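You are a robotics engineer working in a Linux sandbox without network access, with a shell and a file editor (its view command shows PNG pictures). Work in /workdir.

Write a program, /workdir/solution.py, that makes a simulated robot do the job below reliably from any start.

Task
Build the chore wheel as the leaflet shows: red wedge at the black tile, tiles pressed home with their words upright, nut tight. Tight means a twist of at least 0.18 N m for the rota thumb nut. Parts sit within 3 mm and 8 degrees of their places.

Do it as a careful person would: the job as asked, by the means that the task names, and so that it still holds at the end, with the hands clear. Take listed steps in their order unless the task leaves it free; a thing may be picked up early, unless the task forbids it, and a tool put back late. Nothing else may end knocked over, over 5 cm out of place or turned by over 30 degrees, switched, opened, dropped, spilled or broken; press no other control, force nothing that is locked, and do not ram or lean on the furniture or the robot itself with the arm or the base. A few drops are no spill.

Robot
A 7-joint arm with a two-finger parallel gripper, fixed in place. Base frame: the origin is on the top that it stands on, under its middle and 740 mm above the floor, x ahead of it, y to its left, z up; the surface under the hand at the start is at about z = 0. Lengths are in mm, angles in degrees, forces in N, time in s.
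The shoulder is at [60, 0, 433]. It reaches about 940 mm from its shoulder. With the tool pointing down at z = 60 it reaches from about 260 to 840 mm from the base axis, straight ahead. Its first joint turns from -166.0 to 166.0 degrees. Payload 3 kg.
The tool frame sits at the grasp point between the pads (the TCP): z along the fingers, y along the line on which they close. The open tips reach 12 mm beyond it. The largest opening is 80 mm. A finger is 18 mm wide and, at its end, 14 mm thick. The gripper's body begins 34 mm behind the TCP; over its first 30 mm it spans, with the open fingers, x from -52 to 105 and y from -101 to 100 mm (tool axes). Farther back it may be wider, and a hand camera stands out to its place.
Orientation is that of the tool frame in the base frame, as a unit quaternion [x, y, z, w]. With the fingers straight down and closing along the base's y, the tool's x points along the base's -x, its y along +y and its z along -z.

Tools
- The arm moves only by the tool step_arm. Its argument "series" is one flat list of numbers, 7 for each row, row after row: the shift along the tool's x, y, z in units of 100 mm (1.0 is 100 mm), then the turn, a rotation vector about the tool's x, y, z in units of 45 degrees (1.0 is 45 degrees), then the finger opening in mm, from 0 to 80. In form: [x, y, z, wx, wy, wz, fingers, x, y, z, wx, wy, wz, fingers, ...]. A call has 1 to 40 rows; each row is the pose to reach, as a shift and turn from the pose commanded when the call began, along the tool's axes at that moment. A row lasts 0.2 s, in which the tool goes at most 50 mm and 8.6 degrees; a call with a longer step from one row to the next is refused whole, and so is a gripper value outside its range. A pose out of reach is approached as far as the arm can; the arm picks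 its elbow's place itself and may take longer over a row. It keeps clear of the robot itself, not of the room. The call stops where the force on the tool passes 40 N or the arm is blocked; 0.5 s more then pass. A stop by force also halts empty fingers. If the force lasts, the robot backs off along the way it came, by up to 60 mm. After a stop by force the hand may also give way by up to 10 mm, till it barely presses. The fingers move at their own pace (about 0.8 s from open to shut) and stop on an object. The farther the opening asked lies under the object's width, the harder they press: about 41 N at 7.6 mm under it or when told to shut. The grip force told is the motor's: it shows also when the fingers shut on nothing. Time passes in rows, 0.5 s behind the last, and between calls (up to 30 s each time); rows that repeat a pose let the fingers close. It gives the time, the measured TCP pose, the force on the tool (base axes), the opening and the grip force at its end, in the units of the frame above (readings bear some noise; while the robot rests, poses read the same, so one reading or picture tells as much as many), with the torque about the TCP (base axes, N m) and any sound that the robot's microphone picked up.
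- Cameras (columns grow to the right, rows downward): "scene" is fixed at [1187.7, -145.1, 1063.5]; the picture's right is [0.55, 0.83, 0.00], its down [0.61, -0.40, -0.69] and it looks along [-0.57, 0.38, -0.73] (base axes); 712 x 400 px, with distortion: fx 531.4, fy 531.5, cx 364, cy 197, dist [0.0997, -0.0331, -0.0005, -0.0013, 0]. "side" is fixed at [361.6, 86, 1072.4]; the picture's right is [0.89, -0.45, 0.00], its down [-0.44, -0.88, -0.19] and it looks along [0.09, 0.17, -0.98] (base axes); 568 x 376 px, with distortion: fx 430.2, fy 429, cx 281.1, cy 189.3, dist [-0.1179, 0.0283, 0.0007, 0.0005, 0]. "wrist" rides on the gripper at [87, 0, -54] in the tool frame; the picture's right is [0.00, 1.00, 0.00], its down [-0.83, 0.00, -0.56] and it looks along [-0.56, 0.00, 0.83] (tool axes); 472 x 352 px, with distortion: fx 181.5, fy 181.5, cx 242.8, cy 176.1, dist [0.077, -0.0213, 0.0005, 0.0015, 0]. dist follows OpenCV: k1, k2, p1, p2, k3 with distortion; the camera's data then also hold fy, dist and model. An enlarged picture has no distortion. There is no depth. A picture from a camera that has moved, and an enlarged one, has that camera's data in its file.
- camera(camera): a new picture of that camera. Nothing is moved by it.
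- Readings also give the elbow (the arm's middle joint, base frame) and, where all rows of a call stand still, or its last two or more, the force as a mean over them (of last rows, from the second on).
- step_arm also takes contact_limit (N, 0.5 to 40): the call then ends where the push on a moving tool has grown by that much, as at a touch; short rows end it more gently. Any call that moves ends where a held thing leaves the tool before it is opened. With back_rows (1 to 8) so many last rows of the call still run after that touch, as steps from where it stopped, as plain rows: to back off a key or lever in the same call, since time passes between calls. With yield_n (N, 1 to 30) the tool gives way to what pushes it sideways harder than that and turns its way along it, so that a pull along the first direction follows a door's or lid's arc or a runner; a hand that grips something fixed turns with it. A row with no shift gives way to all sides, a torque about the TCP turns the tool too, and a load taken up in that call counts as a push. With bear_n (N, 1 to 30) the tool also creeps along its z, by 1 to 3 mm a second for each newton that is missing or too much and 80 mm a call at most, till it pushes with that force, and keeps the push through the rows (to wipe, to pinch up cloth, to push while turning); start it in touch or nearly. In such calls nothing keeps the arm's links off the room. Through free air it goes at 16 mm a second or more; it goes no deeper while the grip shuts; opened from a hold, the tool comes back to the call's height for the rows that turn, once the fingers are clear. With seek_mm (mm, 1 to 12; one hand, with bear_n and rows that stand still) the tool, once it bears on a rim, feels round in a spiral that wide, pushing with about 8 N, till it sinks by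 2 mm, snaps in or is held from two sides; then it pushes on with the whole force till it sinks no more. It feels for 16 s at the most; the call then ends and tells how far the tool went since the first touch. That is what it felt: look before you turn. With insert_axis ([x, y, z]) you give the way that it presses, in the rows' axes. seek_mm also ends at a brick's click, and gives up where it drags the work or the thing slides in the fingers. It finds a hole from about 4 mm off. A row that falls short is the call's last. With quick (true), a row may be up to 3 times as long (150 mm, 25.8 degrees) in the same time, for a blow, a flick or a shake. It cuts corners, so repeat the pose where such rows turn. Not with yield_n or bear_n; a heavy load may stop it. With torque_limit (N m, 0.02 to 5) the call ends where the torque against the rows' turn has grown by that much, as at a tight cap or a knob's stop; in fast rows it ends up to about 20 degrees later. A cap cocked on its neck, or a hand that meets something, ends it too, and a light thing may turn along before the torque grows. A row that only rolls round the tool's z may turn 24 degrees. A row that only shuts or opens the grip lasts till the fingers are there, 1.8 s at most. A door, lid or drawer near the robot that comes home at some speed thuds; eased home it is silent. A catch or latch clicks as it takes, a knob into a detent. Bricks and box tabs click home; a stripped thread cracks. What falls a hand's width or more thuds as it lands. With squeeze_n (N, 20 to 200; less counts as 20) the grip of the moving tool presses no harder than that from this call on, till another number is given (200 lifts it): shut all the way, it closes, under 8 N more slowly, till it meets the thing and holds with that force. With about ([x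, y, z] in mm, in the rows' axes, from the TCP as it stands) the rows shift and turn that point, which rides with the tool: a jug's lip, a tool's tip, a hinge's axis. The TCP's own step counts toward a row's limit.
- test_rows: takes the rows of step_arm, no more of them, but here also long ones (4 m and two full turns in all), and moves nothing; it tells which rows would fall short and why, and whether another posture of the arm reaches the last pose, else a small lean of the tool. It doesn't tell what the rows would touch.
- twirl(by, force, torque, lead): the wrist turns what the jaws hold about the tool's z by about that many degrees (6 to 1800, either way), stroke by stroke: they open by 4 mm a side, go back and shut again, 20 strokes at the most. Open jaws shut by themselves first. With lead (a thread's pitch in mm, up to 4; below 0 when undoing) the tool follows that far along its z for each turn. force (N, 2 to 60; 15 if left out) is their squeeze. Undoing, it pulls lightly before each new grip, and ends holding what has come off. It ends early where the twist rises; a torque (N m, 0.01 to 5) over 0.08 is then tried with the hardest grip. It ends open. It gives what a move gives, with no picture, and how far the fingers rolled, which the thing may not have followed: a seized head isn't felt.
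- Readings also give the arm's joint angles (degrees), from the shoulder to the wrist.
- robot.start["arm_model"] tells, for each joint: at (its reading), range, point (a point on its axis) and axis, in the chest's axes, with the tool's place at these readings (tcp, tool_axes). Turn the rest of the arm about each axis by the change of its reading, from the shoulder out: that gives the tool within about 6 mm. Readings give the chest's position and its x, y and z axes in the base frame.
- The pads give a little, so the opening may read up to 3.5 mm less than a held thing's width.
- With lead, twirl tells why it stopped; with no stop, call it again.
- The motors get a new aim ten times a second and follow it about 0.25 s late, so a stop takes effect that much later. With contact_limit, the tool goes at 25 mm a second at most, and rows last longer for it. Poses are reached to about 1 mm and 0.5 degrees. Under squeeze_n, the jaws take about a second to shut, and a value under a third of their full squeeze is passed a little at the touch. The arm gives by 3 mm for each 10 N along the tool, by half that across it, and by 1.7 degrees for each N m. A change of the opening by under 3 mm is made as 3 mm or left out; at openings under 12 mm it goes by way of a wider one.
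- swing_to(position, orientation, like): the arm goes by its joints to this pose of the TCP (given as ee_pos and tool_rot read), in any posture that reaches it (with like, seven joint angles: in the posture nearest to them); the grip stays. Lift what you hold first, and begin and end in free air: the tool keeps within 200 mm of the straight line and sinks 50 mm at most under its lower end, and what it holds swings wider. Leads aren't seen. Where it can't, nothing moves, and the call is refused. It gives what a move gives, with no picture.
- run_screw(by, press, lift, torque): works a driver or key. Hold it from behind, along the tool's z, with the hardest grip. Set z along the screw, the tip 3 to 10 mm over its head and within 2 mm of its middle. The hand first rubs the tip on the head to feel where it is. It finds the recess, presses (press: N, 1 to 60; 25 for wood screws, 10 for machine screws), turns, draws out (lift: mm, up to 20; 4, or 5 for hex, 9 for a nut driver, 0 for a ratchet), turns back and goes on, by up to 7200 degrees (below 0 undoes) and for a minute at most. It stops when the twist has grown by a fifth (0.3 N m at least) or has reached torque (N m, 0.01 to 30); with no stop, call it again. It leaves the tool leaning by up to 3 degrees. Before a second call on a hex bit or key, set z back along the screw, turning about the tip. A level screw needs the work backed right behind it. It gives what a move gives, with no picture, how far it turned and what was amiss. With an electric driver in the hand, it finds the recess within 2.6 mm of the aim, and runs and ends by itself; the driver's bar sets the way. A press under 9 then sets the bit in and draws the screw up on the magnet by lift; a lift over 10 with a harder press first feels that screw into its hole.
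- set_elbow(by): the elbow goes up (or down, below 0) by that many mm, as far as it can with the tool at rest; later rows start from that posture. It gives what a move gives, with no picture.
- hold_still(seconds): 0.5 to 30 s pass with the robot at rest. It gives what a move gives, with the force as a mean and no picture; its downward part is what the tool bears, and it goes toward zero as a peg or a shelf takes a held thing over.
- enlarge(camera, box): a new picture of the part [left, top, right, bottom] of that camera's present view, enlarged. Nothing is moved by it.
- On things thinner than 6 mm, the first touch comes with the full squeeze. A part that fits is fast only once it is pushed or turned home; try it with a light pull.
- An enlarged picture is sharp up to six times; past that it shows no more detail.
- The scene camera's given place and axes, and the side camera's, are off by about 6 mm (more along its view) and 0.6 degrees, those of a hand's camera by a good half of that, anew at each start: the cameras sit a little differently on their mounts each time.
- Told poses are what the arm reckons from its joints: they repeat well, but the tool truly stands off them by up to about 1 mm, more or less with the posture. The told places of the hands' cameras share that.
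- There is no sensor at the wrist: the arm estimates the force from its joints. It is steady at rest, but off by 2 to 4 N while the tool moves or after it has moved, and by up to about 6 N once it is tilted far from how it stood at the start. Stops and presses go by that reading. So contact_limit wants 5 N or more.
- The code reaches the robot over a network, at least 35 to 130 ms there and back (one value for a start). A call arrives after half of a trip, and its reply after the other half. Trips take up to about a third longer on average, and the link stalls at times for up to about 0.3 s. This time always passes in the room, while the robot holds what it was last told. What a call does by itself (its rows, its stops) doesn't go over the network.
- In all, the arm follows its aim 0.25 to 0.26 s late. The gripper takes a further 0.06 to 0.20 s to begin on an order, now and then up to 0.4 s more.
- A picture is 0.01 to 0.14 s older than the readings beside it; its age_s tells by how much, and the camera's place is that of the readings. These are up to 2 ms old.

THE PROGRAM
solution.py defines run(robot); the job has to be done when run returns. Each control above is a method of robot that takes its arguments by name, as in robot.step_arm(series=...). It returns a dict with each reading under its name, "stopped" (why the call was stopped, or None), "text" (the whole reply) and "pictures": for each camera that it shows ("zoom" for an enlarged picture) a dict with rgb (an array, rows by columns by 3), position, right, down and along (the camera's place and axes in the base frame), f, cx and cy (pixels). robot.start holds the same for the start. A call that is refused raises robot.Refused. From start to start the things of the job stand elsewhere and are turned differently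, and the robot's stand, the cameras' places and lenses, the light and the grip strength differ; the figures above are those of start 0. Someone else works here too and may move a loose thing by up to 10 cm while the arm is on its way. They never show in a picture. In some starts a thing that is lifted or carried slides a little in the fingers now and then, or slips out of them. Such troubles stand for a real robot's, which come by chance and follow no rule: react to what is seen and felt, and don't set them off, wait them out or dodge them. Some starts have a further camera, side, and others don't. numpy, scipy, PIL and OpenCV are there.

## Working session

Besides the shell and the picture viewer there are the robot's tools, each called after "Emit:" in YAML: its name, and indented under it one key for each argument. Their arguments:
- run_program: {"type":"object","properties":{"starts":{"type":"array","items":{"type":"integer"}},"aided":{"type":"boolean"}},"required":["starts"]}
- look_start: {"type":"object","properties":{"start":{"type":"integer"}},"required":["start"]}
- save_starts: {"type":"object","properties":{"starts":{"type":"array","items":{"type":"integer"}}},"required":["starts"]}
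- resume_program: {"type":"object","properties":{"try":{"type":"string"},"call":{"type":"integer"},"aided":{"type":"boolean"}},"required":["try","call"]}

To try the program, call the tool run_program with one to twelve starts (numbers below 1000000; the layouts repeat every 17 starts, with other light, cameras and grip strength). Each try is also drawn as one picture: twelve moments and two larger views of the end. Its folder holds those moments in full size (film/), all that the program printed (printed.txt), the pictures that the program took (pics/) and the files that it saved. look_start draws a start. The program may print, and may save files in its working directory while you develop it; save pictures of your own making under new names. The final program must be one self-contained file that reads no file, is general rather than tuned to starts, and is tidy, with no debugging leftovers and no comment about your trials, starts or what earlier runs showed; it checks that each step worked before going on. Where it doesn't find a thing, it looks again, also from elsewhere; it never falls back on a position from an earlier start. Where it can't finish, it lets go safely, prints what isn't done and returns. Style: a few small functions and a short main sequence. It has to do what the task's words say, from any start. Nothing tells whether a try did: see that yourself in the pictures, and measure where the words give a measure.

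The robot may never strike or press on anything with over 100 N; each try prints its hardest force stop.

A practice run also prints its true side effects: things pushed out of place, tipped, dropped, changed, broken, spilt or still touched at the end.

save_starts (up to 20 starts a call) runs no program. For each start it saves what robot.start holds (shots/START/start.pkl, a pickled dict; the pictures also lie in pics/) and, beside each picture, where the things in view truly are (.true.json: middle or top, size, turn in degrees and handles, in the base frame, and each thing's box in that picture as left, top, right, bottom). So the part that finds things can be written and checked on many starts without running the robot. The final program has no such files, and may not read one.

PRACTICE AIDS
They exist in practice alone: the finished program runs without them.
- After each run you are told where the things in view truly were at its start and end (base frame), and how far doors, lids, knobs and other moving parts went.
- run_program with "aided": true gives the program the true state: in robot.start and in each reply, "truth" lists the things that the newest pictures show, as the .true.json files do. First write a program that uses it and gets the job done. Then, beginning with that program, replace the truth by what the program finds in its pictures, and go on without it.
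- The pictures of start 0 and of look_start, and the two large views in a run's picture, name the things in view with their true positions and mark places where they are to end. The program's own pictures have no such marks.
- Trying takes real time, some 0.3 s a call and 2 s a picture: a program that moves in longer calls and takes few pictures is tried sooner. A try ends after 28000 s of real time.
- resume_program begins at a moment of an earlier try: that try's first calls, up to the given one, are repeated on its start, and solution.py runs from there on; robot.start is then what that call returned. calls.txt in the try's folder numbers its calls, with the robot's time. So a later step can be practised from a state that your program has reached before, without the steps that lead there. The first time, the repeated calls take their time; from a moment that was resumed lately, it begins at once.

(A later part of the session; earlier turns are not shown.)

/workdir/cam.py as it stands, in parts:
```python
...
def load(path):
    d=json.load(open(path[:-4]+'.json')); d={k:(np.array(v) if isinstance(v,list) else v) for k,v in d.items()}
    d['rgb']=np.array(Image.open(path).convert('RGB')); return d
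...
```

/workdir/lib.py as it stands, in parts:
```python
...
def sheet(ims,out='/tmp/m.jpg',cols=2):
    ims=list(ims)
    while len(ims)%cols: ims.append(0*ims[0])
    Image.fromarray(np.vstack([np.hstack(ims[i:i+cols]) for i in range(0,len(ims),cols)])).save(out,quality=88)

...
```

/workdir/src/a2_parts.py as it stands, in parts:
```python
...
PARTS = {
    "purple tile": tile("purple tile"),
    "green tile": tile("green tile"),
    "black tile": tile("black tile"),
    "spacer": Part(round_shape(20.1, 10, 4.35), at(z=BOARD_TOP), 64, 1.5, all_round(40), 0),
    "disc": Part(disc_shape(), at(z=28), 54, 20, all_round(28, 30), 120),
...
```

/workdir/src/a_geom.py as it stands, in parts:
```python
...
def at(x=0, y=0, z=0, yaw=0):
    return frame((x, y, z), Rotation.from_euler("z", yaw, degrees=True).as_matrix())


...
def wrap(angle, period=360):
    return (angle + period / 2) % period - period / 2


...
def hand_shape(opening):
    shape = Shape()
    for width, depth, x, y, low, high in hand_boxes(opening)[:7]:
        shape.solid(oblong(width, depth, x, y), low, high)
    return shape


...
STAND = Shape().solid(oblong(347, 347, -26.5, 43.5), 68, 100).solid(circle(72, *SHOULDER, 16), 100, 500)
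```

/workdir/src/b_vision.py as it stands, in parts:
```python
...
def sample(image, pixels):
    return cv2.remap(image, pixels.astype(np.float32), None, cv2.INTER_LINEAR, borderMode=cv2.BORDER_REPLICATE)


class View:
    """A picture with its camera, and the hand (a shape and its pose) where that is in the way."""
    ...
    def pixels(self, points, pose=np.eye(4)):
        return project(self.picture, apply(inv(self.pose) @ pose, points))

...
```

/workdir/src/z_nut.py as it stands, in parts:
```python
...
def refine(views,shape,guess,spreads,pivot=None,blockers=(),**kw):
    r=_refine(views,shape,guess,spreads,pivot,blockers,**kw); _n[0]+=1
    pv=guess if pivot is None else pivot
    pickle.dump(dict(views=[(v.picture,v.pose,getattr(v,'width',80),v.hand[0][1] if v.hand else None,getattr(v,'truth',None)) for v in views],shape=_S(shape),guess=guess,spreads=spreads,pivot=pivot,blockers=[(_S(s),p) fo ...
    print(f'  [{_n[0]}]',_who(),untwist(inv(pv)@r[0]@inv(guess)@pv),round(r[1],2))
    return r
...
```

Emit:
run_program:
  starts: [17,21,22,23,25,26,27,28,30,31,32,33]
  aided: true

```text
start 17: the program ran to its end; ended at 17 s after 11 calls; force stops 0; side effects: none; picture: runs/019_start17/film.png
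truly, at the start (base frame, mm): rota board middle [387.0, 318.0, 41.0], turned -4.0 degrees; nylon spacer middle [173.0, 238.0, 9.0], turned 180.0 degrees; rota disc middle [105.0, 365.0, 23.0], turned 0.0 degrees; hub cap middle [37.0, 238.0, 17.0], turned -180.0 degrees; red room wedge middle [629.0, 241.0, 17.0], turned -4.0 degrees; yellow room wedge middle [640.0, 403.0, 17.0], turned -4.0 degrees; blue room wedge middle [635.0, 322.0, 17.0], turned -4.0 degrees; rota thumb nut middle [105.0, 238.0, 12.0], turned -180.0 degrees; black bins tile middle [739.0, 229.0, 13.0], turned 86.0 degrees; green floors tile middle [750.0, 400.0, 13.0], turned 86.0 degrees; purple bath tile middle [744.0, 315.0, 13.0], turned 86.0 degrees
truly, at the end (base frame, mm): rota board middle [387.0, 318.0, 41.0], turned -4.0 degrees; nylon spacer middle [173.0, 238.0, 9.0], turned 180.0 degrees; rota disc middle [105.0, 365.0, 23.0], turned 0.0 degrees; hub cap middle [37.0, 238.0, 17.0], turned -180.0 degrees; red room wedge middle [629.0, 241.0, 17.0], turned -4.0 degrees; yellow room wedge middle [640.0, 403.0, 17.0], turned -4.0 degrees; blue room wedge middle [635.0, 322.0, 17.0], turned -4.0 degrees; rota thumb nut middle [105.0, 238.0, 12.0], turned -180.0 degrees; black bins tile middle [739.0, 229.0, 13.0], turned 86.0 degrees; green floors tile middle [750.0, 400.0, 13.0], turned 86.0 degrees; purple bath tile middle [744.0, 315.0, 13.0], turned 86.0 degrees; grey piece tray middle [675.0, 319.0, 6.0], turned -4.0 degrees; blue network plug middle [718.0, 497.0, 7.0], turned -157.0 degrees; blue network plug middle [758.0, 497.0, 7.0], turned 29.0 degrees; yellow network plug middle [782.0, 497.0, 7.0], turned -96.0 degrees; red network plug middle [846.0, 382.0,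 7.0], turned -32.0 degrees

start 21: the program ran to its end; ended at 17 s after 11 calls; force stops 0; side effects: none; picture: runs/019_start21/film.png
truly, at the start (base frame, mm): rota board middle [393.0, 310.0, 41.0], turned -1.0 degrees; nylon spacer middle [183.0, 237.0, 9.0], turned -177.0 degrees; rota disc middle [108.0, 360.0, 23.0], turned 3.0 degrees; hub cap middle [47.0, 230.0, 17.0], turned -177.0 degrees; red room wedge middle [635.0, 239.0, 17.0], turned 0.0 degrees; yellow room wedge middle [635.0, 401.0, 17.0], turned 0.0 degrees; blue room wedge middle [635.0, 320.0, 17.0], turned 0.0 degrees; rota thumb nut middle [115.0, 234.0, 12.0], turned -177.0 degrees; black bins tile middle [745.0, 234.0, 13.0], turned 90.0 degrees; green floors tile middle [745.0, 406.0, 13.0], turned 90.0 degrees; purple bath tile middle [745.0, 320.0, 13.0], turned 90.0 degrees
truly, at the end (base frame, mm): rota board middle [393.0, 310.0, 41.0], turned -1.0 degrees; nylon spacer middle [183.0, 237.0, 9.0], turned -177.0 degrees; rota disc middle [108.0, 360.0, 23.0], turned 3.0 degrees; hub cap middle [47.0, 230.0, 17.0], turned -177.0 degrees; red room wedge middle [635.0, 239.0, 17.0], turned 0.0 degrees; yellow room wedge middle [635.0, 401.0, 17.0], turned 0.0 degrees; blue room wedge middle [635.0, 320.0, 17.0], turned 0.0 degrees; rota thumb nut middle [115.0, 234.0, 12.0], turned -177.0 degrees; black bins tile middle [745.0, 234.0, 13.0], turned 90.0 degrees; green floors tile middle [745.0, 406.0, 13.0], turned 90.0 degrees; purple bath tile middle [745.0, 320.0, 13.0], turned 90.0 degrees; grey piece tray middle [675.0, 320.0, 6.0], turned 0.0 degrees; blue network plug middle [718.0, 496.0, 7.0], turned -157.0 degrees; blue network plug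 middle [758.0, 496.0, 7.0], turned 29.0 degrees; yellow network plug middle [782.0, 496.0, 7.0], turned -96.0 degrees; red network plug middle [846.0, 381.0, 7.0], turned -32.0 degrees

start 22: the program ran to its end; ended at 17 s after 11 calls; force stops 0; side effects: none; picture: runs/019_start22/film.png
truly, at the start (base frame, mm): rota board middle [376.0, 334.0, 41.0], turned 0.0 degrees; nylon spacer middle [173.0, 238.0, 9.0], turned 180.0 degrees; rota disc middle [105.0, 365.0, 23.0], turned 0.0 degrees; hub cap middle [37.0, 238.0, 17.0], turned 180.0 degrees; red room wedge middle [631.0, 241.0, 17.0], turned -1.0 degrees; yellow room wedge middle [634.0, 403.0, 17.0], turned -1.0 degrees; blue room wedge middle [632.0, 322.0, 17.0], turned -1.0 degrees; rota thumb nut middle [105.0, 238.0, 12.0], turned 180.0 degrees; black bins tile middle [740.0, 233.0, 13.0], turned 89.0 degrees; green floors tile middle [744.0, 405.0, 13.0], turned 89.0 degrees; purple bath tile middle [742.0, 319.0, 13.0], turned 89.0 degrees
truly, at the end (base frame, mm): rota board middle [376.0, 334.0, 41.0], turned 0.0 degrees; nylon spacer middle [173.0, 238.0, 9.0], turned 180.0 degrees; rota disc middle [105.0, 365.0, 23.0], turned 0.0 degrees; hub cap middle [37.0, 238.0, 17.0], turned 180.0 degrees; red room wedge middle [631.0, 241.0, 17.0], turned -1.0 degrees; yellow room wedge middle [634.0, 403.0, 17.0], turned -1.0 degrees; blue room wedge middle [632.0, 322.0, 17.0], turned -1.0 degrees; rota thumb nut middle [105.0, 238.0, 12.0], turned 180.0 degrees; black bins tile middle [740.0, 233.0, 13.0], turned 89.0 degrees; green floors tile middle [744.0, 405.0, 13.0], turned 89.0 degrees; purple bath tile middle [742.0, 319.0, 13.0], turned 89.0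 degrees; grey piece tray middle [672.0, 321.0, 6.0], turned -1.0 degrees; blue network plug middle [718.0, 496.0, 7.0], turned -157.0 degrees; blue network plug middle [758.0, 496.0, 7.0], turned 29.0 degrees; yellow network plug middle [782.0, 496.0, 7.0], turned -96.0 degrees; red network plug middle [846.0, 381.0, 7.0], turned -32.0 degrees

start 23: the program ran to its end; ended at 17 s after 10 calls; force stops 0; side effects: none; picture: runs/019_start23/film.png
truly, at the start (base frame, mm): rota board middle [298.0, 302.0, 41.0], turned -3.0 degrees; nylon spacer middle [73.0, 238.0, 9.0], turned 180.0 degrees; rota disc middle [5.0, 365.0, 23.0], turned 0.0 degrees; hub cap middle [-63.0, 238.0, 17.0], turned 180.0 degrees; red room wedge middle [535.0, 239.0, 17.0], turned 0.0 degrees; yellow room wedge middle [535.0, 401.0, 17.0], turned 0.0 degrees; blue room wedge middle [535.0, 320.0, 17.0], turned 0.0 degrees; rota thumb nut middle [5.0, 238.0, 12.0], turned 180.0 degrees; black bins tile middle [645.0, 234.0, 13.0], turned 90.0 degrees; green floors tile middle [645.0, 406.0, 13.0], turned 90.0 degrees; purple bath tile middle [645.0, 320.0, 13.0], turned 90.0 degrees
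truly, at the end (base frame, mm): rota board middle [298.0, 302.0, 41.0], turned -3.0 degrees; nylon spacer middle [73.0, 238.0, 9.0], turned 180.0 degrees; rota disc middle [5.0, 365.0, 23.0], turned 0.0 degrees; hub cap middle [-63.0, 238.0, 17.0], turned 180.0 degrees; red room wedge middle [535.0, 239.0, 17.0], turned 0.0 degrees; yellow room wedge middle [535.0, 401.0, 17.0], turned 0.0 degrees; blue room wedge middle [535.0, 320.0, 17.0], turned 0.0 degrees; rota thumb nut middle [5.0, 238.0, 12.0], turned 180.0 degrees; black bins tile middle [645.0, 234.0, 13.0], turned 90.0 degrees; green floors tile middle [645.0, 406.0, 13.0], turned 90.0 degrees; purple bath tile middle [645.0, 320.0, 13.0], turned 90.0 degrees; grey piece tray middle [575.0, 320.0, 6.0], turned 0.0 degrees; red network plug middle [746.0, 381.0, 7.0], turned -32.0 degrees; blue network plug middle [618.0, 496.0, 7.0], turned -157.0 degrees; red network plug middle [786.0, 381.0, 7.0], turned -59.0 degrees; blue network plug middle [658.0, 496.0, 7.0], turned 29.0 degrees

start 25: the program ran to its end; ended at 17 s after 10 calls; force stops 0; side effects: none; picture: runs/019_start25/film.png
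truly, at the start (base frame, mm): rota board middle [326.0, 316.0, 41.0], turned 2.0 degrees; nylon spacer middle [123.0, 238.0, 9.0], turned 180.0 degrees; rota disc middle [55.0, 365.0, 23.0], turned 0.0 degrees; hub cap middle [-13.0, 238.0, 17.0], turned -180.0 degrees; red room wedge middle [598.0, 231.0, 17.0], turned 6.0 degrees; yellow room wedge middle [580.0, 392.0, 17.0], turned 6.0 degrees; blue room wedge middle [589.0, 311.0, 17.0], turned 6.0 degrees; rota thumb nut middle [55.0, 238.0, 12.0], turned -180.0 degrees; black bins tile middle [708.0, 237.0, 13.0], turned 96.0 degrees; green floors tile middle [689.0, 408.0, 13.0], turned 96.0 degrees; purple bath tile middle [698.0, 323.0, 13.0], turned 96.0 degrees
truly, at the end (base frame, mm): rota board middle [326.0, 316.0, 41.0], turned 2.0 degrees; nylon spacer middle [123.0, 238.0, 9.0], turned 180.0 degrees; rota disc middle [55.0, 365.0, 23.0], turned 0.0 degrees; hub cap middle [-13.0, 238.0, 17.0], turned -180.0 degrees; red room wedge middle [598.0, 231.0, 17.0], turned 6.0 degrees; yellow room wedge middle [580.0, 392.0, 17.0], turned 6.0 degrees; blue room wedge middle [589.0, 311.0, 17.0], turned 6.0 degrees; rota thumb nut middle [55.0, 238.0, 12.0], turned -180.0 degrees; black bins tile middle [708.0, 237.0, 13.0], turned 96.0 degrees; green floors tile middle [689.0, 408.0, 13.0], turned 96.0 degrees; purple bath tile middle [698.0, 323.0, 13.0], turned 96.0 degrees; grey piece tray middle [629.0, 315.0, 6.0], turned 6.0 degrees; blue network plug middle [668.0, 497.0, 7.0], turned -157.0 degrees; red network plug middle [796.0, 382.0, 7.0], turned -32.0 degrees; blue network plug middle [708.0, 497.0, 7.0], turned 29.0 degrees; yellow network plug middle [732.0, 497.0, 7.0], turned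 -96.0 degrees

start 26: the program ran to its end; ended at 16 s after 10 calls; force stops 0; side effects: none; picture: runs/019_start26/film.png
truly, at the start (base frame, mm): rota board middle [279.0, 314.0, 41.0], turned 2.0 degrees; nylon spacer middle [73.0, 238.0, 9.0], turned 180.0 degrees; rota disc middle [5.0, 365.0, 23.0], turned 0.0 degrees; hub cap middle [-63.0, 238.0, 17.0], turned -180.0 degrees; red room wedge middle [532.0, 236.0, 17.0], turned -4.0 degrees; yellow room wedge middle [544.0, 398.0, 17.0], turned -4.0 degrees; blue room wedge middle [538.0, 317.0, 17.0], turned -4.0 degrees; rota thumb nut middle [5.0, 238.0, 12.0], turned -180.0 degrees; black bins tile middle [641.0, 222.0, 13.0], turned 86.0 degrees; green floors tile middle [654.0, 394.0, 13.0], turned 86.0 degrees; purple bath tile middle [648.0, 308.0, 13.0], turned 86.0 degrees; chore wheel leaflet middle [284.0, 612.0, 133.0], turned -2.0 degrees; grey disc tray middle [5.0, 320.0, 6.0], turned 0.0 degrees; hulled strawberry middle [450.0, 790.0, 187.0], turned 180.0 degrees; green t-shirt middle [-79.0, 588.0, 46.0], its own corners (two of the hem, then the upper outer ends) [[-36.0, 687.0, 2.0], [-55.0, 655.0, 2.0], [-119.0, 685.0, 31.0], [-105.0, 685.0, 4.0]], the middle of its top edge [-100.0, 530.0, 79.0], 12% lying open
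truly, at the end (base frame, mm): rota board middle [279.0, 314.0, 41.0], turned 2.0 degrees; nylon spacer middle [73.0, 238.0, 9.0], turned 180.0 degrees; rota disc middle [5.0, 365.0, 23.0], turned 0.0 degrees; hub cap middle [-63.0, 238.0, 17.0], turned -180.0 degrees; red room wedge middle [532.0, 236.0, 17.0], turned -4.0 degrees; yellow room wedge middle [544.0, 398.0, 17.0], turned -4.0 degrees; blue room wedge middle [538.0, 317.0, 17.0], turned -4.0 degrees; rota thumb nut middle [5.0, 238.0, 12.0], turned -180.0 degrees; black bins tile middle [641.0, 222.0, 13.0], turned 86.0 degrees; green floors tile middle [654.0, 394.0, 13.0], turned 86.0 degrees; purple bath tile middle [648.0, 308.0, 13.0], turned 86.0 degrees; grey piece tray middle [578.0, 313.0, 6.0], turned -4.0 degrees; blue network plug middle [618.0, 497.0, 7.0], turned -157.0 degrees; red network plug middle [746.0, 382.0, 7.0], turned -32.0 degrees; blue network plug middle [658.0, 497.0, 7.0], turned 29.0 degrees; yellow network plug middle [682.0, 497.0, 7.0], turned -96.0 degrees

start 27: the program ran to its end; ended at 16 s after 11 calls; force stops 0; side effects: none; picture: runs/019_start27/film.png
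truly, at the start (base frame, mm): rota board middle [390.0, 320.0, 41.0], turned 0.0 degrees; nylon spacer middle [173.0, 238.0, 9.0], turned 180.0 degrees; rota disc middle [105.0, 365.0, 23.0], turned 0.0 degrees; hub cap middle [37.0, 238.0, 17.0], turned 180.0 degrees; red room wedge middle [629.0, 238.0, 17.0], turned 1.0 degrees; yellow room wedge middle [626.0, 400.0, 17.0], turned 1.0 degrees; blue room wedge middle [628.0, 319.0, 17.0], turned 1.0 degrees; rota thumb nut middle [105.0, 238.0, 12.0], turned 180.0 degrees; black bins tile middle [740.0, 235.0, 13.0], turned 91.0 degrees; green floors tile middle [736.0, 407.0, 13.0], turned 91.0 degrees; purple bath tile middle [738.0, 321.0, 13.0], turned 91.0 degrees; grey piece tray middle [668.0, 320.0, 6.0], turned 1.0 degrees
truly, at the end (base frame, mm): rota board middle [390.0, 320.0, 41.0], turned 0.0 degrees; nylon spacer middle [173.0, 238.0, 9.0], turned 180.0 degrees; rota disc middle [105.0, 365.0, 23.0], turned 0.0 degrees; hub cap middle [37.0, 238.0, 17.0], turned 180.0 degrees; red room wedge middle [629.0, 238.0, 17.0], turned 1.0 degrees; yellow room wedge middle [626.0, 400.0, 17.0], turned 1.0 degrees; blue room wedge middle [628.0, 319.0, 17.0], turned 1.0 degrees; rota thumb nut middle [105.0, 238.0, 12.0], turned 180.0 degrees; black bins tile middle [740.0, 235.0, 13.0], turned 91.0 degrees; green floors tile middle [736.0, 407.0, 13.0], turned 91.0 degrees; purple bath tile middle [738.0, 321.0, 13.0], turned 91.0 degrees; grey piece tray middle [668.0, 320.0, 6.0], turned 1.0 degrees; blue network plug middle [718.0, 496.0, 7.0], turned -157.0 degrees; blue network plug middle [758.0, 496.0, 7.0], turned 29.0 degrees; yellow network plug middle [782.0, 496.0, 7.0], turned -96.0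 degrees; red network plug middle [846.0, 381.0, 7.0], turned -32.0 degrees

start 28: the program ran to its end; ended at 16 s after 11 calls; force stops 0; side effects: none; picture: runs/019_start28/film.png
truly, at the start (base frame, mm): rota board middle [394.0, 323.0, 41.0], turned -5.0 degrees; nylon spacer middle [173.0, 238.0, 9.0], turned 180.0 degrees; rota disc middle [105.0, 365.0, 23.0], turned 0.0 degrees; hub cap middle [37.0, 238.0, 17.0], turned -180.0 degrees; red room wedge middle [646.0, 237.0, 17.0], turned 3.0 degrees; yellow room wedge middle [638.0, 399.0, 17.0], turned 3.0 degrees; blue room wedge middle [642.0, 318.0, 17.0], turned 3.0 degrees; rota thumb nut middle [105.0, 238.0, 12.0], turned -180.0 degrees; black bins tile middle [756.0, 237.0, 13.0], turned 93.0 degrees; green floors tile middle [748.0, 409.0, 13.0], turned 93.0 degrees; purple bath tile middle [752.0, 323.0, 13.0], turned 93.0 degrees; chore wheel leaflet middle [352.0, 593.0, 133.0], turned 3.0 degrees; grey disc tray middle [105.0, 320.0, 6.0], turned 0.0 degrees; grey piece tray middle [682.0, 320.0, 6.0], turned 3.0 degrees
truly, at the end (base frame, mm): rota board middle [394.0, 323.0, 41.0], turned -5.0 degrees; nylon spacer middle [173.0, 238.0, 9.0], turned 180.0 degrees; rota disc middle [105.0, 365.0, 23.0], turned 0.0 degrees; hub cap middle [37.0, 238.0, 17.0], turned -180.0 degrees; red room wedge middle [646.0, 237.0, 17.0], turned 3.0 degrees; yellow room wedge middle [638.0, 399.0, 17.0], turned 3.0 degrees; blue room wedge middle [642.0, 318.0, 17.0], turned 3.0 degrees; rota thumb nut middle [105.0, 238.0, 12.0], turned -180.0 degrees; black bins tile middle [756.0, 237.0, 13.0], turned 93.0 degrees; green floors tile middle [748.0, 409.0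, 13.0], turned 93.0 degrees; purple bath tile middle [752.0, 323.0, 13.0], turned 93.0 degrees; grey piece tray middle [682.0, 320.0, 6.0], turned 3.0 degrees; blue network plug middle [718.0, 497.0, 7.0], turned -157.0 degrees; blue network plug middle [758.0, 497.0, 7.0], turned 29.0 degrees; yellow network plug middle [782.0, 497.0, 7.0], turned -96.0 degrees; red network plug middle [846.0, 382.0, 7.0], turned -32.0 degrees

start 30: the program ran to its end; ended at 17 s after 10 calls; force stops 0; side effects: none; picture: runs/019_start30/film.png
truly, at the start (base frame, mm): rota board middle [293.0, 293.0, 41.0], turned 8.0 degrees; nylon spacer middle [74.0, 242.0, 9.0], turned -177.0 degrees; rota disc middle [-2.0, 365.0, 23.0], turned 3.0 degrees; hub cap middle [-62.0, 234.0, 17.0], turned -177.0 degrees; red room wedge middle [535.0, 239.0, 17.0], turned 0.0 degrees; yellow room wedge middle [535.0, 401.0, 17.0], turned 0.0 degrees; blue room wedge middle [535.0, 320.0, 17.0], turned 0.0 degrees; rota thumb nut middle [6.0, 238.0, 12.0], turned -177.0 degrees; black bins tile middle [645.0, 234.0, 13.0], turned 90.0 degrees; green floors tile middle [645.0, 406.0, 13.0], turned 90.0 degrees; purple bath tile middle [645.0, 320.0, 13.0], turned 90.0 degrees; grey piece tray middle [575.0, 320.0, 6.0], turned 0.0 degrees; blue network plug middle [618.0, 496.0, 7.0], turned -157.0 degrees; red network plug middle [746.0, 381.0, 7.0], turned -32.0 degrees; blue network plug middle [658.0, 496.0, 7.0], turned 29.0 degrees; yellow network plug middle [682.0, 496.0, 7.0], turned -96.0 degrees
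truly, at the end (base frame, mm): rota board middle [293.0, 293.0, 41.0], turned 8.0 degrees; nylon spacer middle [74.0, 242.0, 9.0], turned -177.0 degrees; rota disc middle [-2.0, 365.0, 23.0], turned 3.0 degrees; hub cap middle [-62.0, 234.0, 17.0], turned -177.0 degrees; red room wedge middle [535.0, 239.0, 17.0], turned 0.0 degrees; yellow room wedge middle [535.0, 401.0, 17.0], turned 0.0 degrees; blue room wedge middle [535.0, 320.0, 17.0], turned 0.0 degrees; rota thumb nut middle [6.0, 238.0, 12.0], turned -177.0 degrees; black bins tile middle [645.0, 234.0, 13.0], turned 90.0 degrees; green floors tile middle [645.0, 406.0, 13.0], turned 90.0 degrees; purple bath tile middle [645.0, 320.0, 13.0], turned 90.0 degrees; grey piece tray middle [575.0, 320.0, 6.0], turned 0.0 degrees; blue network plug middle [618.0, 496.0, 7.0], turned -157.0 degrees; red network plug middle [746.0, 381.0, 7.0], turned -32.0 degrees; blue network plug middle [658.0, 496.0, 7.0], turned 29.0 degrees; yellow network plug middle [682.0, 496.0, 7.0], turned -96.0 degrees

start 31: the program ran to its end; ended at 16 s after 11 calls; force stops 0; side effects: none; picture: runs/019_start31/film.png
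truly, at the start (base frame, mm): rota board middle [377.0, 356.0, 41.0], turned 1.0 degrees; nylon spacer middle [173.0, 238.0, 9.0], turned 180.0 degrees; rota disc middle [105.0, 365.0, 23.0], turned 0.0 degrees; hub cap middle [37.0, 238.0, 17.0], turned 180.0 degrees; red room wedge middle [615.0, 231.0, 17.0], turned -6.0 degrees; yellow room wedge middle [633.0, 392.0, 17.0], turned -6.0 degrees; blue room wedge middle [624.0, 311.0, 17.0], turned -6.0 degrees; rota thumb nut middle [105.0, 238.0, 12.0], turned 180.0 degrees; black bins tile middle [724.0, 213.0, 13.0], turned 84.0 degrees; green floors tile middle [743.0, 384.0, 13.0], turned 84.0 degrees; purple bath tile middle [733.0, 299.0, 13.0], turned 84.0 degrees; chore wheel leaflet middle [373.0, 611.0, 133.0], turned 2.0 degrees; grey disc tray middle [105.0, 320.0, 6.0], turned 0.0 degrees; grey piece tray middle [664.0, 306.0, 6.0], turned -6.0 degrees
truly, at the end (base frame, mm): rota board middle [377.0, 356.0, 41.0], turned 1.0 degrees; nylon spacer middle [173.0, 238.0, 9.0], turned 180.0 degrees; rota disc middle [105.0, 365.0, 23.0], turned 0.0 degrees; hub cap middle [37.0, 238.0, 17.0], turned 180.0 degrees; red room wedge middle [615.0, 231.0, 17.0], turned -6.0 degrees; yellow room wedge middle [633.0, 392.0, 17.0], turned -6.0 degrees; blue room wedge middle [624.0, 311.0, 17.0], turned -6.0 degrees; rota thumb nut middle [105.0, 238.0, 12.0], turned 180.0 degrees; black bins tile middle [724.0, 213.0, 13.0], turned 84.0 degrees; green floors tile middle [743.0, 384.0, 13.0], turned 84.0 degrees; purple bath tile middle [733.0, 299.0, 13.0], turned 84.0 degrees; grey piece tray middle [664.0, 306.0, 6.0], turned -6.0 degrees; blue network plug middle [718.0, 496.0, 7.0], turned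 -157.0 degrees; blue network plug middle [758.0, 496.0, 7.0], turned 29.0 degrees; yellow network plug middle [782.0, 496.0, 7.0], turned -96.0 degrees; yellow network plug middle [822.0, 496.0, 7.0], turned 11.0 degrees

start 32: the program ran to its end; ended at 17 s after 11 calls; force stops 0; side effects: none; picture: runs/019_start32/film.png
truly, at the start (base frame, mm): rota board middle [261.0, -383.0, 41.0], turned -86.0 degrees; nylon spacer middle [188.0, -173.0, 9.0], turned 90.0 degrees; rota disc middle [315.0, -105.0, 23.0], turned -90.0 degrees; hub cap middle [188.0, -37.0, 17.0], turned 90.0 degrees; red room wedge middle [190.0, -635.0, 17.0], turned -90.0 degrees; yellow room wedge middle [352.0, -635.0, 17.0], turned -90.0 degrees; blue room wedge middle [271.0, -635.0, 17.0], turned -90.0 degrees; rota thumb nut middle [188.0, -105.0, 12.0], turned 90.0 degrees; black bins tile middle [184.0, -745.0, 13.0], turned 0.0 degrees; green floors tile middle [356.0, -745.0, 13.0], turned 0.0 degrees; purple bath tile middle [270.0, -745.0, 13.0], turned 0.0 degrees
truly, at the end (base frame, mm): rota board middle [261.0, -383.0, 41.0], turned -86.0 degrees; nylon spacer middle [188.0, -173.0, 9.0], turned 90.0 degrees; rota disc middle [315.0, -105.0, 23.0], turned -90.0 degrees; hub cap middle [188.0, -37.0, 17.0], turned 90.0 degrees; red room wedge middle [190.0, -635.0, 17.0], turned -90.0 degrees; yellow room wedge middle [352.0, -635.0, 17.0], turned -90.0 degrees; blue room wedge middle [271.0, -635.0, 17.0], turned -90.0 degrees; rota thumb nut middle [188.0, -105.0, 12.0], turned 90.0 degrees; black bins tile middle [184.0, -745.0, 13.0], turned 0.0 degrees; green floors tile middle [356.0, -745.0, 13.0], turned 0.0 degrees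; purple bath tile middle [270.0, -745.0, 13.0], turned 0.0 degrees; grey piece tray middle [270.0, -675.0, 6.0], turned -90.0 degrees; blue network plug middle [447.0, -718.0, 7.0], turned 113.0 degrees; blue network plug middle [447.0, -758.0, 7.0], turned -61.0 degrees; yellow network plug middle [447.0, -782.0, 7.0], turned 174.0 degrees; red network plug middle [332.0, -846.0, 7.0], turned -122.0 degrees

start 33: the program ran to its end; ended at 17 s after 10 calls; force stops 0; side effects: none; picture: runs/019_start33/film.png
truly, at the start (base frame, mm): rota board middle [315.0, -248.0, 41.0], turned -90.0 degrees; nylon spacer middle [235.0, -30.0, 9.0], turned 87.0 degrees; rota disc middle [366.0, 32.0, 23.0], turned -93.0 degrees; hub cap middle [243.0, 106.0, 17.0], turned 87.0 degrees; red room wedge middle [240.0, -483.0, 17.0], turned -90.0 degrees; yellow room wedge middle [402.0, -482.0, 17.0], turned -90.0 degrees; blue room wedge middle [321.0, -482.0, 17.0], turned -90.0 degrees; rota thumb nut middle [239.0, 38.0, 12.0], turned 87.0 degrees; black bins tile middle [235.0, -593.0, 13.0], turned 0.0 degrees; green floors tile middle [407.0, -592.0, 13.0], turned 0.0 degrees; purple bath tile middle [321.0, -592.0, 13.0], turned 0.0 degrees; grey piece tray middle [321.0, -522.0, 6.0], turned -90.0 degrees
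truly, at the end (base frame, mm): rota board middle [315.0, -248.0, 41.0], turned -90.0 degrees; nylon spacer middle [235.0, -30.0, 9.0], turned 87.0 degrees; rota disc middle [366.0, 32.0, 23.0], turned -93.0 degrees; hub cap middle [243.0, 106.0, 17.0], turned 87.0 degrees; red room wedge middle [240.0, -483.0, 17.0], turned -90.0 degrees; yellow room wedge middle [402.0, -482.0, 17.0], turned -90.0 degrees; blue room wedge middle [321.0, -482.0, 17.0], turned -90.0 degrees; rota thumb nut middle [239.0, 38.0, 12.0], turned 87.0 degrees; black bins tile middle [235.0, -593.0, 13.0], turned 0.0 degrees; green floors tile middle [407.0, -592.0, 13.0], turned 0.0 degrees; purple bath tile middle [321.0, -592.0, 13.0], turned 0.0 degrees; grey piece tray middle [321.0, -522.0, 6.0], turned -90.0 degrees; red network plug middle [382.0, -696.0, 7.0], turned -122.0 degrees; blue network plug middle [497.0, -568.0, 7.0], turned 113.0 degrees; blue network plug middle [497.0, -608.0, 7.0], turned -61.0 degrees; yellow network plug middle [497.0, -632.0, 7.0], turned 174.0 degrees
```

```bash
cd /workdir && cat >> lib.py <<'E'
NAMES={'nylon spacer':'spacer','rota disc':'disc','hub cap':'cap','red room wedge':'red wedge','yellow room wedge':'yellow wedge','blue room wedge':'blue wedge','rota thumb nut':'nut','black bins tile':'black tile','green floors tile':'green tile','purple bath tile':'purple tile','rota board':'board'}
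def tpose(t):
    return at(*t['centre'][:2],t.get('foot_top_z',[0])[0],t.get('yaw',0))@at(0,-40.2 if 'wedge' in t['name'] else -20 if 'board' in t['name'] else 0)
def surveys():
    out={}
    for f in sorted(glob.glob('/workdir/runs/*/survey.pkl')):
        d=pickle.load(open(f,'rb')); n=int(f.split('start')[1].split('/')[0]); vs=[]
        for pic,pose,tool,truth,x in d['views']:
            v=View(pic,[(hand_shape(82.5),tool),(STAND,np.eye(4))]); v.pose=pose; v.tool=tool; vs.append(v)
        d['views']=vs; d['true']={NAMES[t['name']]:tpose(t) for t in d['start']['truth'] if t['name'] in NAMES}
        out[n]=d
    return dict(sorted(out.items()))
E
cat > t28.py <<'E'
from lib import *
S=surveys(); print(list(S))
ims=[cv2.resize(v.rgb,(300,223),interpolation=cv2.INTER_AREA) for n in list(S)[:12] for v in S[n]['views']]
sheet(ims,cols=6)
sheet([cv2.resize(d['leaflet']['rgb'],(400,290),interpolation=cv2.INTER_AREA) for d in S.values()],'/tmp/l.jpg',cols=5)
E
python3 t28.py
```

```text
[17, 18, 19, 20, 21, 22, 23, 24, 25, 26, 27, 28, 29, 30, 31, 32, 33]
```

View /tmp/m.jpg

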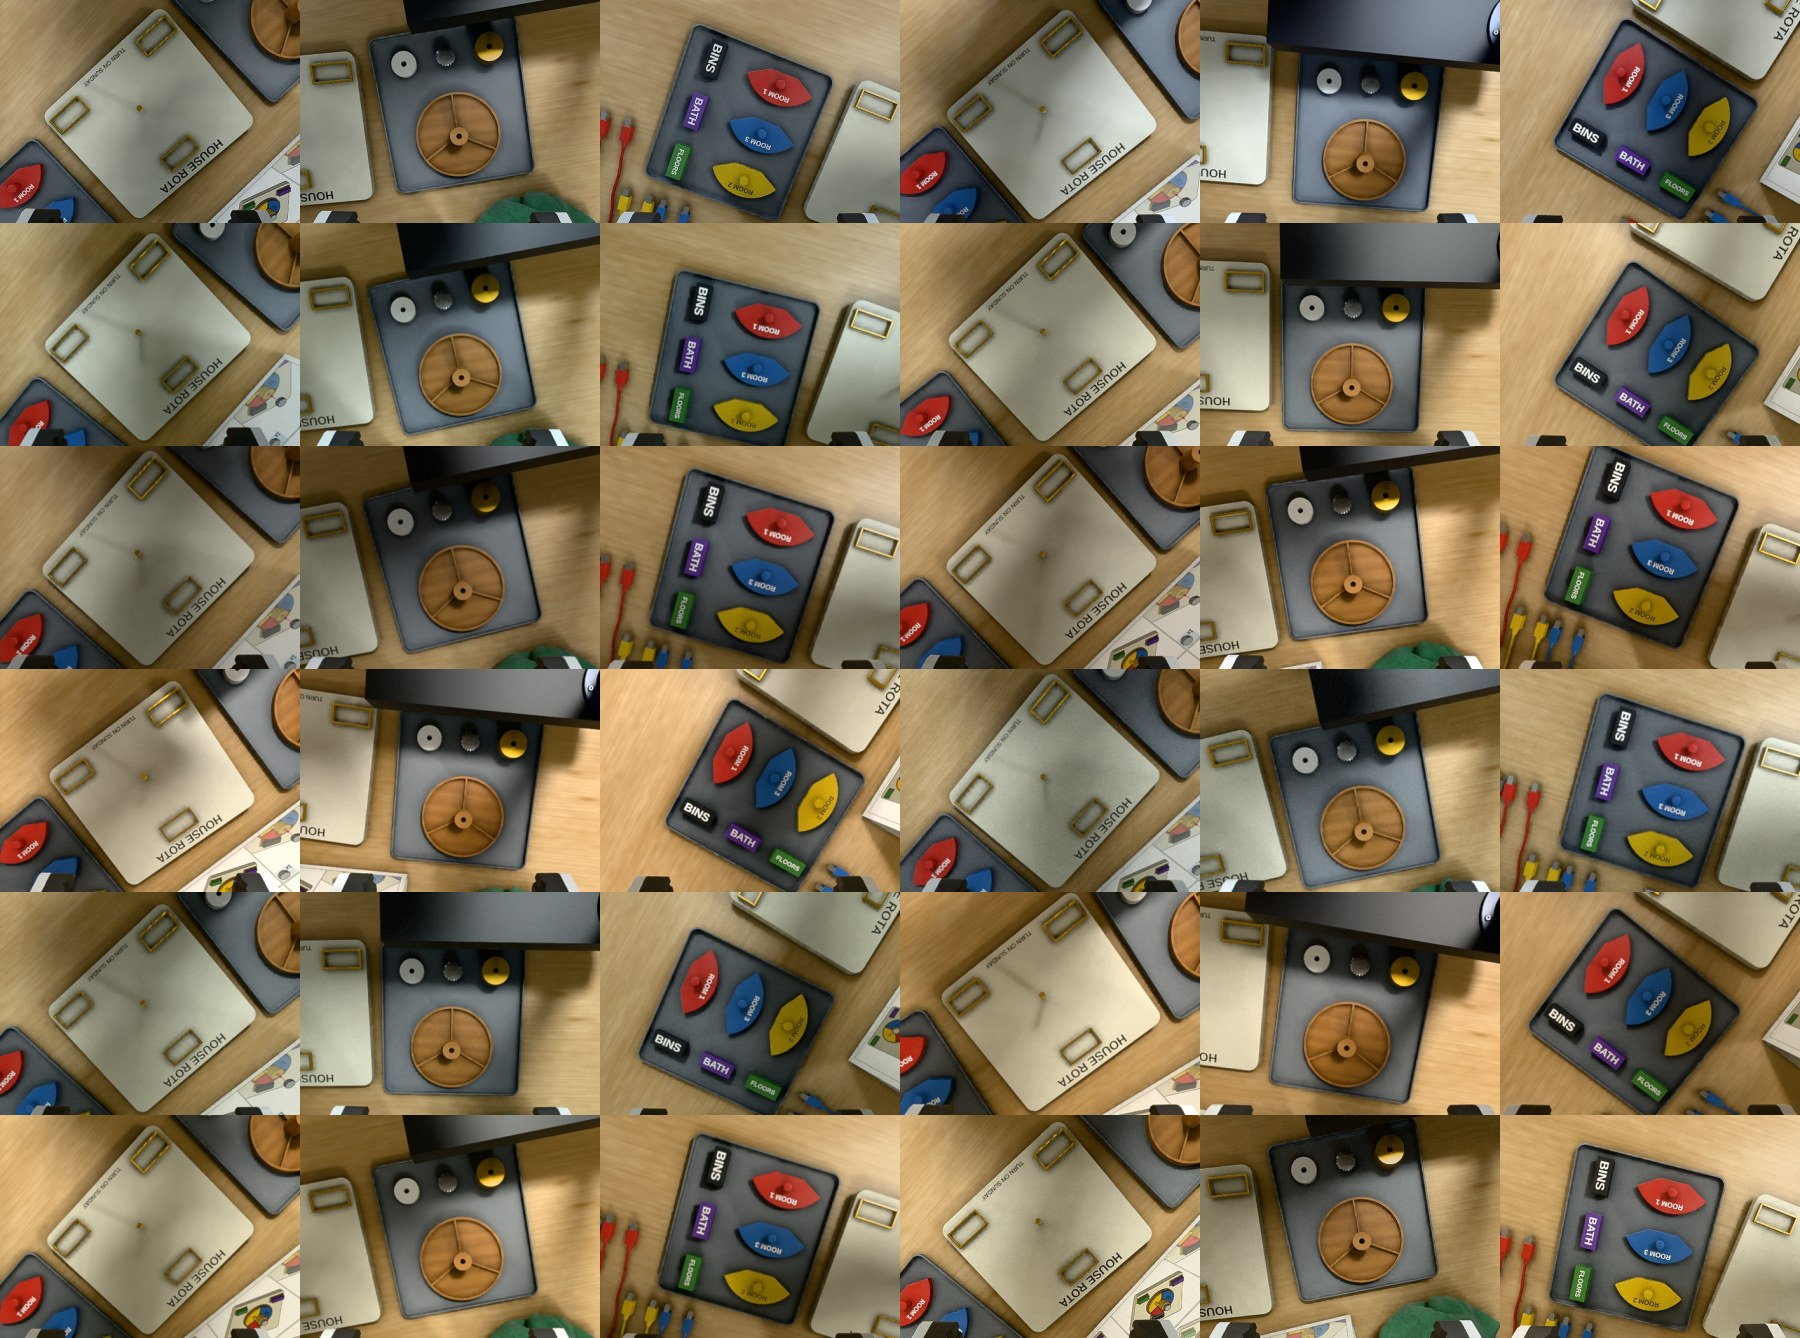

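View /tmp/l.jpg

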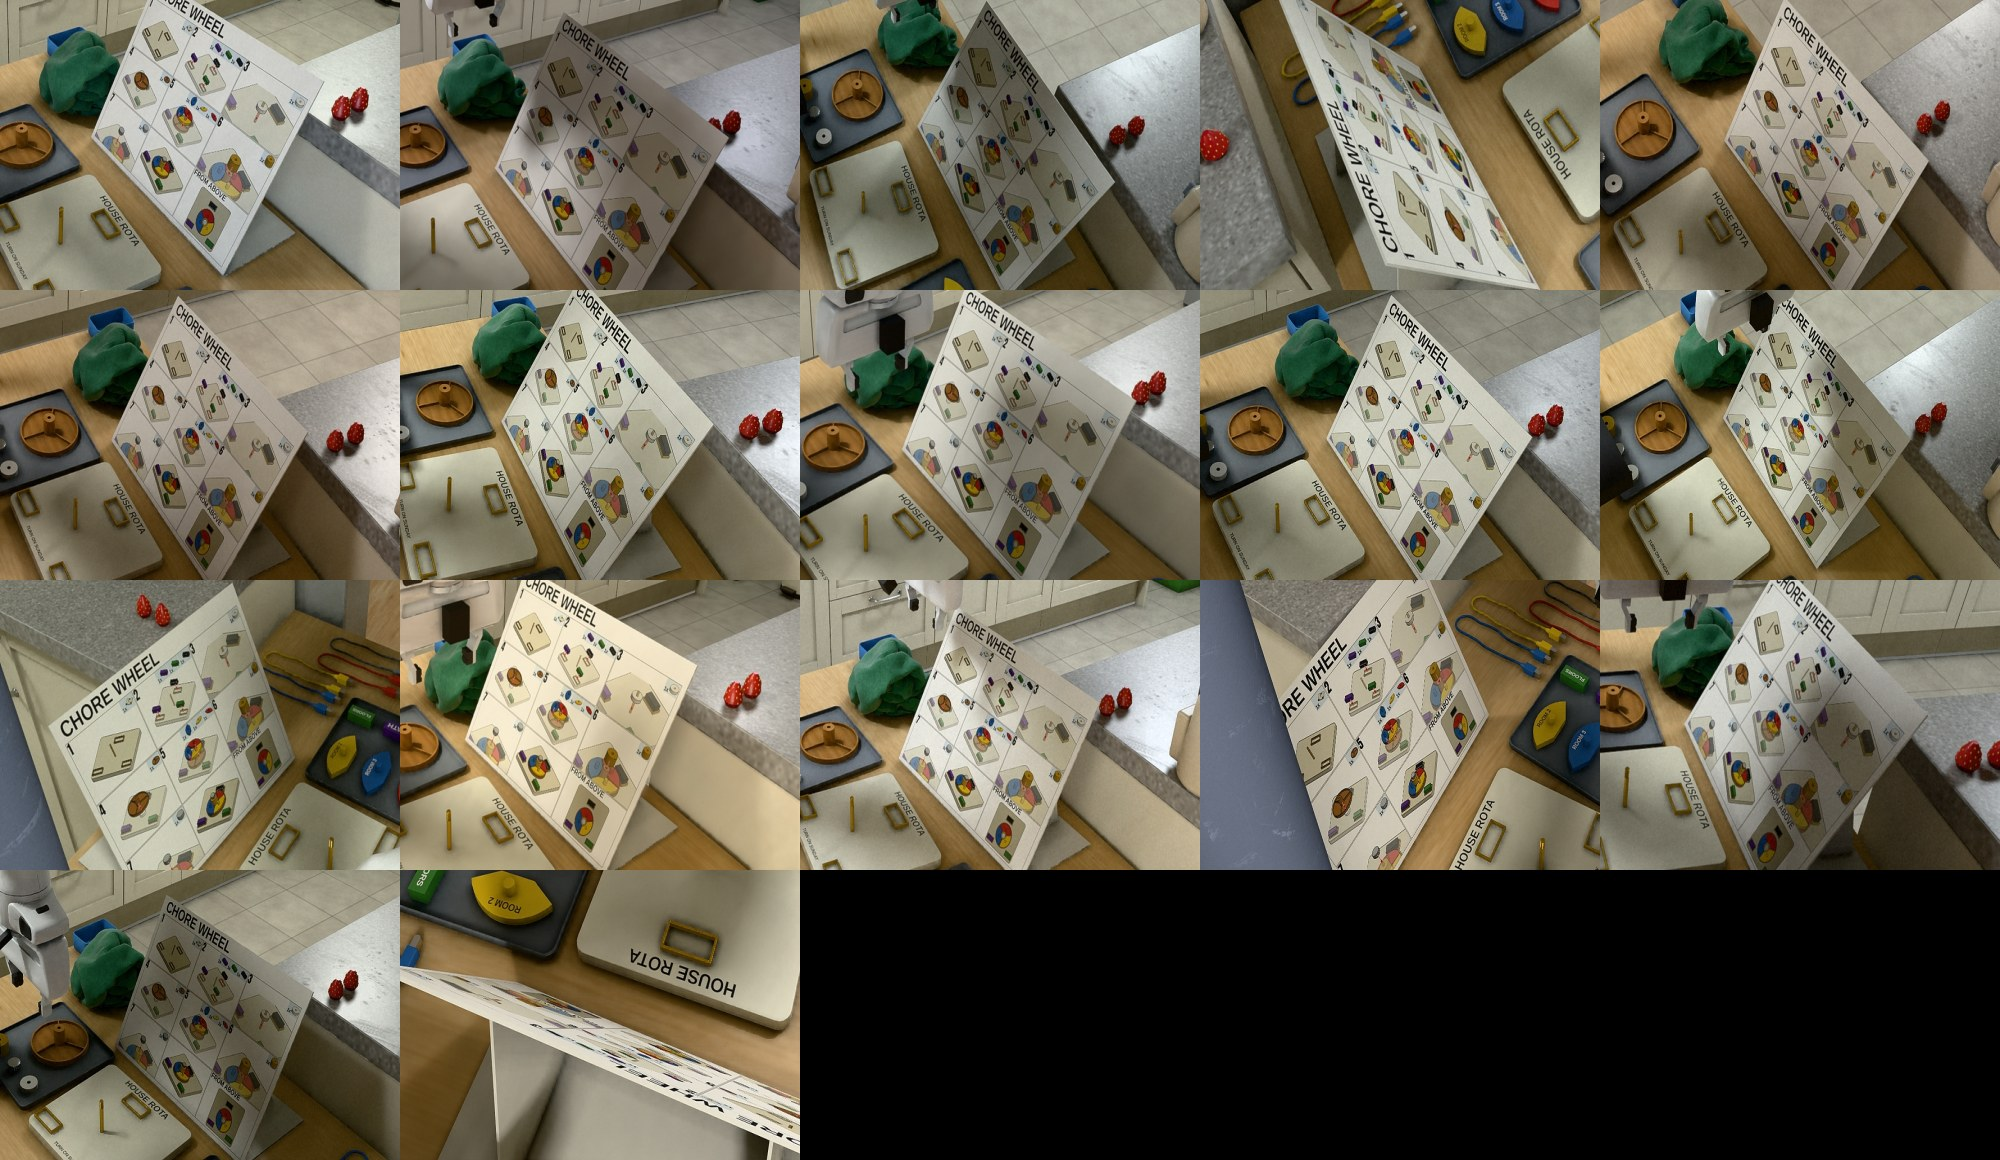

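```bash
cd /workdir && cat > t29.py <<'E'
from lib import *
S=surveys()
FACE={'tile':18,'spacer':10,'disc':5.8,'wedge':10,'cap':26,'nut':16}
for name,part in PARTS.items():
    rows=[]
    for n,d in S.items():
        v=d['views'][2 if 'tile' in name or 'wedge' in name else 1]
        p,s=refine([v],part.shape,d['true'][name],[5,5,.5,.1,.1,3])
        z=FACE[name.split()[-1]]
        g=np.stack(np.meshgrid(np.arange(-70,70,1.5),np.arange(-70,70,1.5),[z-.5]),-1).reshape(-1,3)
        nn,o=part.shape.solids[0]; g=g[((g@nn.T-o)[:,:-2]<-1.5).all(1)]
        c=sample(v.rgb,v.pixels(g,p)[None])[0]
        m=np.median(c,0); hsv=cv2.cvtColor(np.float32(m[None,None]/255),cv2.COLOR_RGB2HSV)[0,0]
        rows.append([*hsv,s,*(p[:2,3]-d['true'][name][:2,3])])
    rows=np.array(rows); 
    if 'red' in name: rows[:,0]=wrap(rows[:,0])
    print(name,'min',rows.min(0),'med',np.median(rows,0),'max',rows.max(0))
E
python3 t29.py
```

```text
purple tile min [260.28   0.51   0.39   0.67  -4.59  -5.71] med [267.56   0.55   0.47   0.83   0.07   0.53] max [276.32   0.64   0.54   0.91   5.52   4.21]
green tile min [100.62   0.5    0.31   0.63  -4.25  -4.76] med [106.78   0.63   0.41   0.78   0.69   0.54] max [121.09   0.7    0.47   0.86   5.44   2.76]
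black tile min [42.35  0.04  0.11  0.47 -4.3  -7.42] med [126.67   0.11   0.26   0.6    0.19  -2.01] max [300.     0.27   0.38   0.76   9.61   5.54]
spacer min [37.5   0.03  0.42  0.76 -4.78 -4.87] med [60.    0.08  0.56  0.83  0.38  0.73] max [180.     0.18   1.     0.9    5.53   5.98]
disc min [30.    0.6   0.31  0.73 -5.22 -3.25] med [32.37  0.66  0.55  0.85  1.59  0.02] max [38.33  0.9   0.65  0.9   5.34  4.35]
blue wedge min [208.8    0.69   0.37   0.76  -3.98  -3.96] med [211.3    0.78   0.45   0.88   0.76   1.1 ] max [212.78   0.85   0.57   0.95   5.21   4.41]
yellow wedge min [45.47  0.91  0.48  0.71 -3.52 -4.26] med [48.48  0.95  0.56  0.84  0.62  0.9 ] max [52.39  0.98  0.76  0.95  5.05  3.28]
red wedge min [ 0.98  0.7   0.6   0.69 -4.79 -5.07] med [4.41 0.77 0.67 0.79 0.69 0.92] max [6.67 0.83 0.77 0.93 5.3  4.97]
cap min [39.18  0.28  0.16  0.71 -5.05 -4.69] med [44.05  0.98  0.29  0.78  0.88  1.28] max [48.1   1.    1.    0.83  6.61  6.69]
nut min [36.    0.01  0.12  0.69 -4.7  -3.71] med [60.    0.16  0.2   0.79  0.65  0.35] max [212.31   0.43   0.86   0.95   5.81   6.63]
```

```bash
cd /workdir && cat > t30.py <<'E'
from lib import *
S=surveys(); out=[]
for name,word in (('black tile','BINS'),('purple tile','BATH'),('green tile','FLOORS')):
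    acc=[]
    for n,d in S.items():
        v=d['views'][2]
        p,s=refine([v],PARTS['purple tile'].shape,d['true']['purple tile'],[5,5,.5,.1,.1,1])
        p=p@inv(d['true']['purple tile'])@d['true'][name]
        p,s=refine([v],PARTS[name].shape,p,[1,1,.1,.1,.1,1])
        g=np.stack(np.meshgrid(np.arange(-30,30,.125),-np.arange(-14,14,.125),[18]),-1)[:,:,0]
        acc.append(sample(v.rgb,v.pixels(g,p)))
    out.append(np.mean(acc,0).astype(np.uint8))
    im=np.zeros((120,400),np.uint8); cv2.putText(im,word,(10,90),0,3,255,14); x,y,w,h=cv2.boundingRect(im)
    hh={'BINS':14,'BATH':12.5,'FLOORS':8.3}[word]
    t=cv2.resize(im[y:y+h,x:x+w],(43*8,int(hh*8))); o=np.zeros((224,480,3),np.uint8); o[112-t.shape[0]//2:][:t.shape[0],240-172:240+172]=t[...,None]; out.append(o)
sheet(out); print(cv2.__version__)
E
python3 t30.py
```

```text
4.12.0
```

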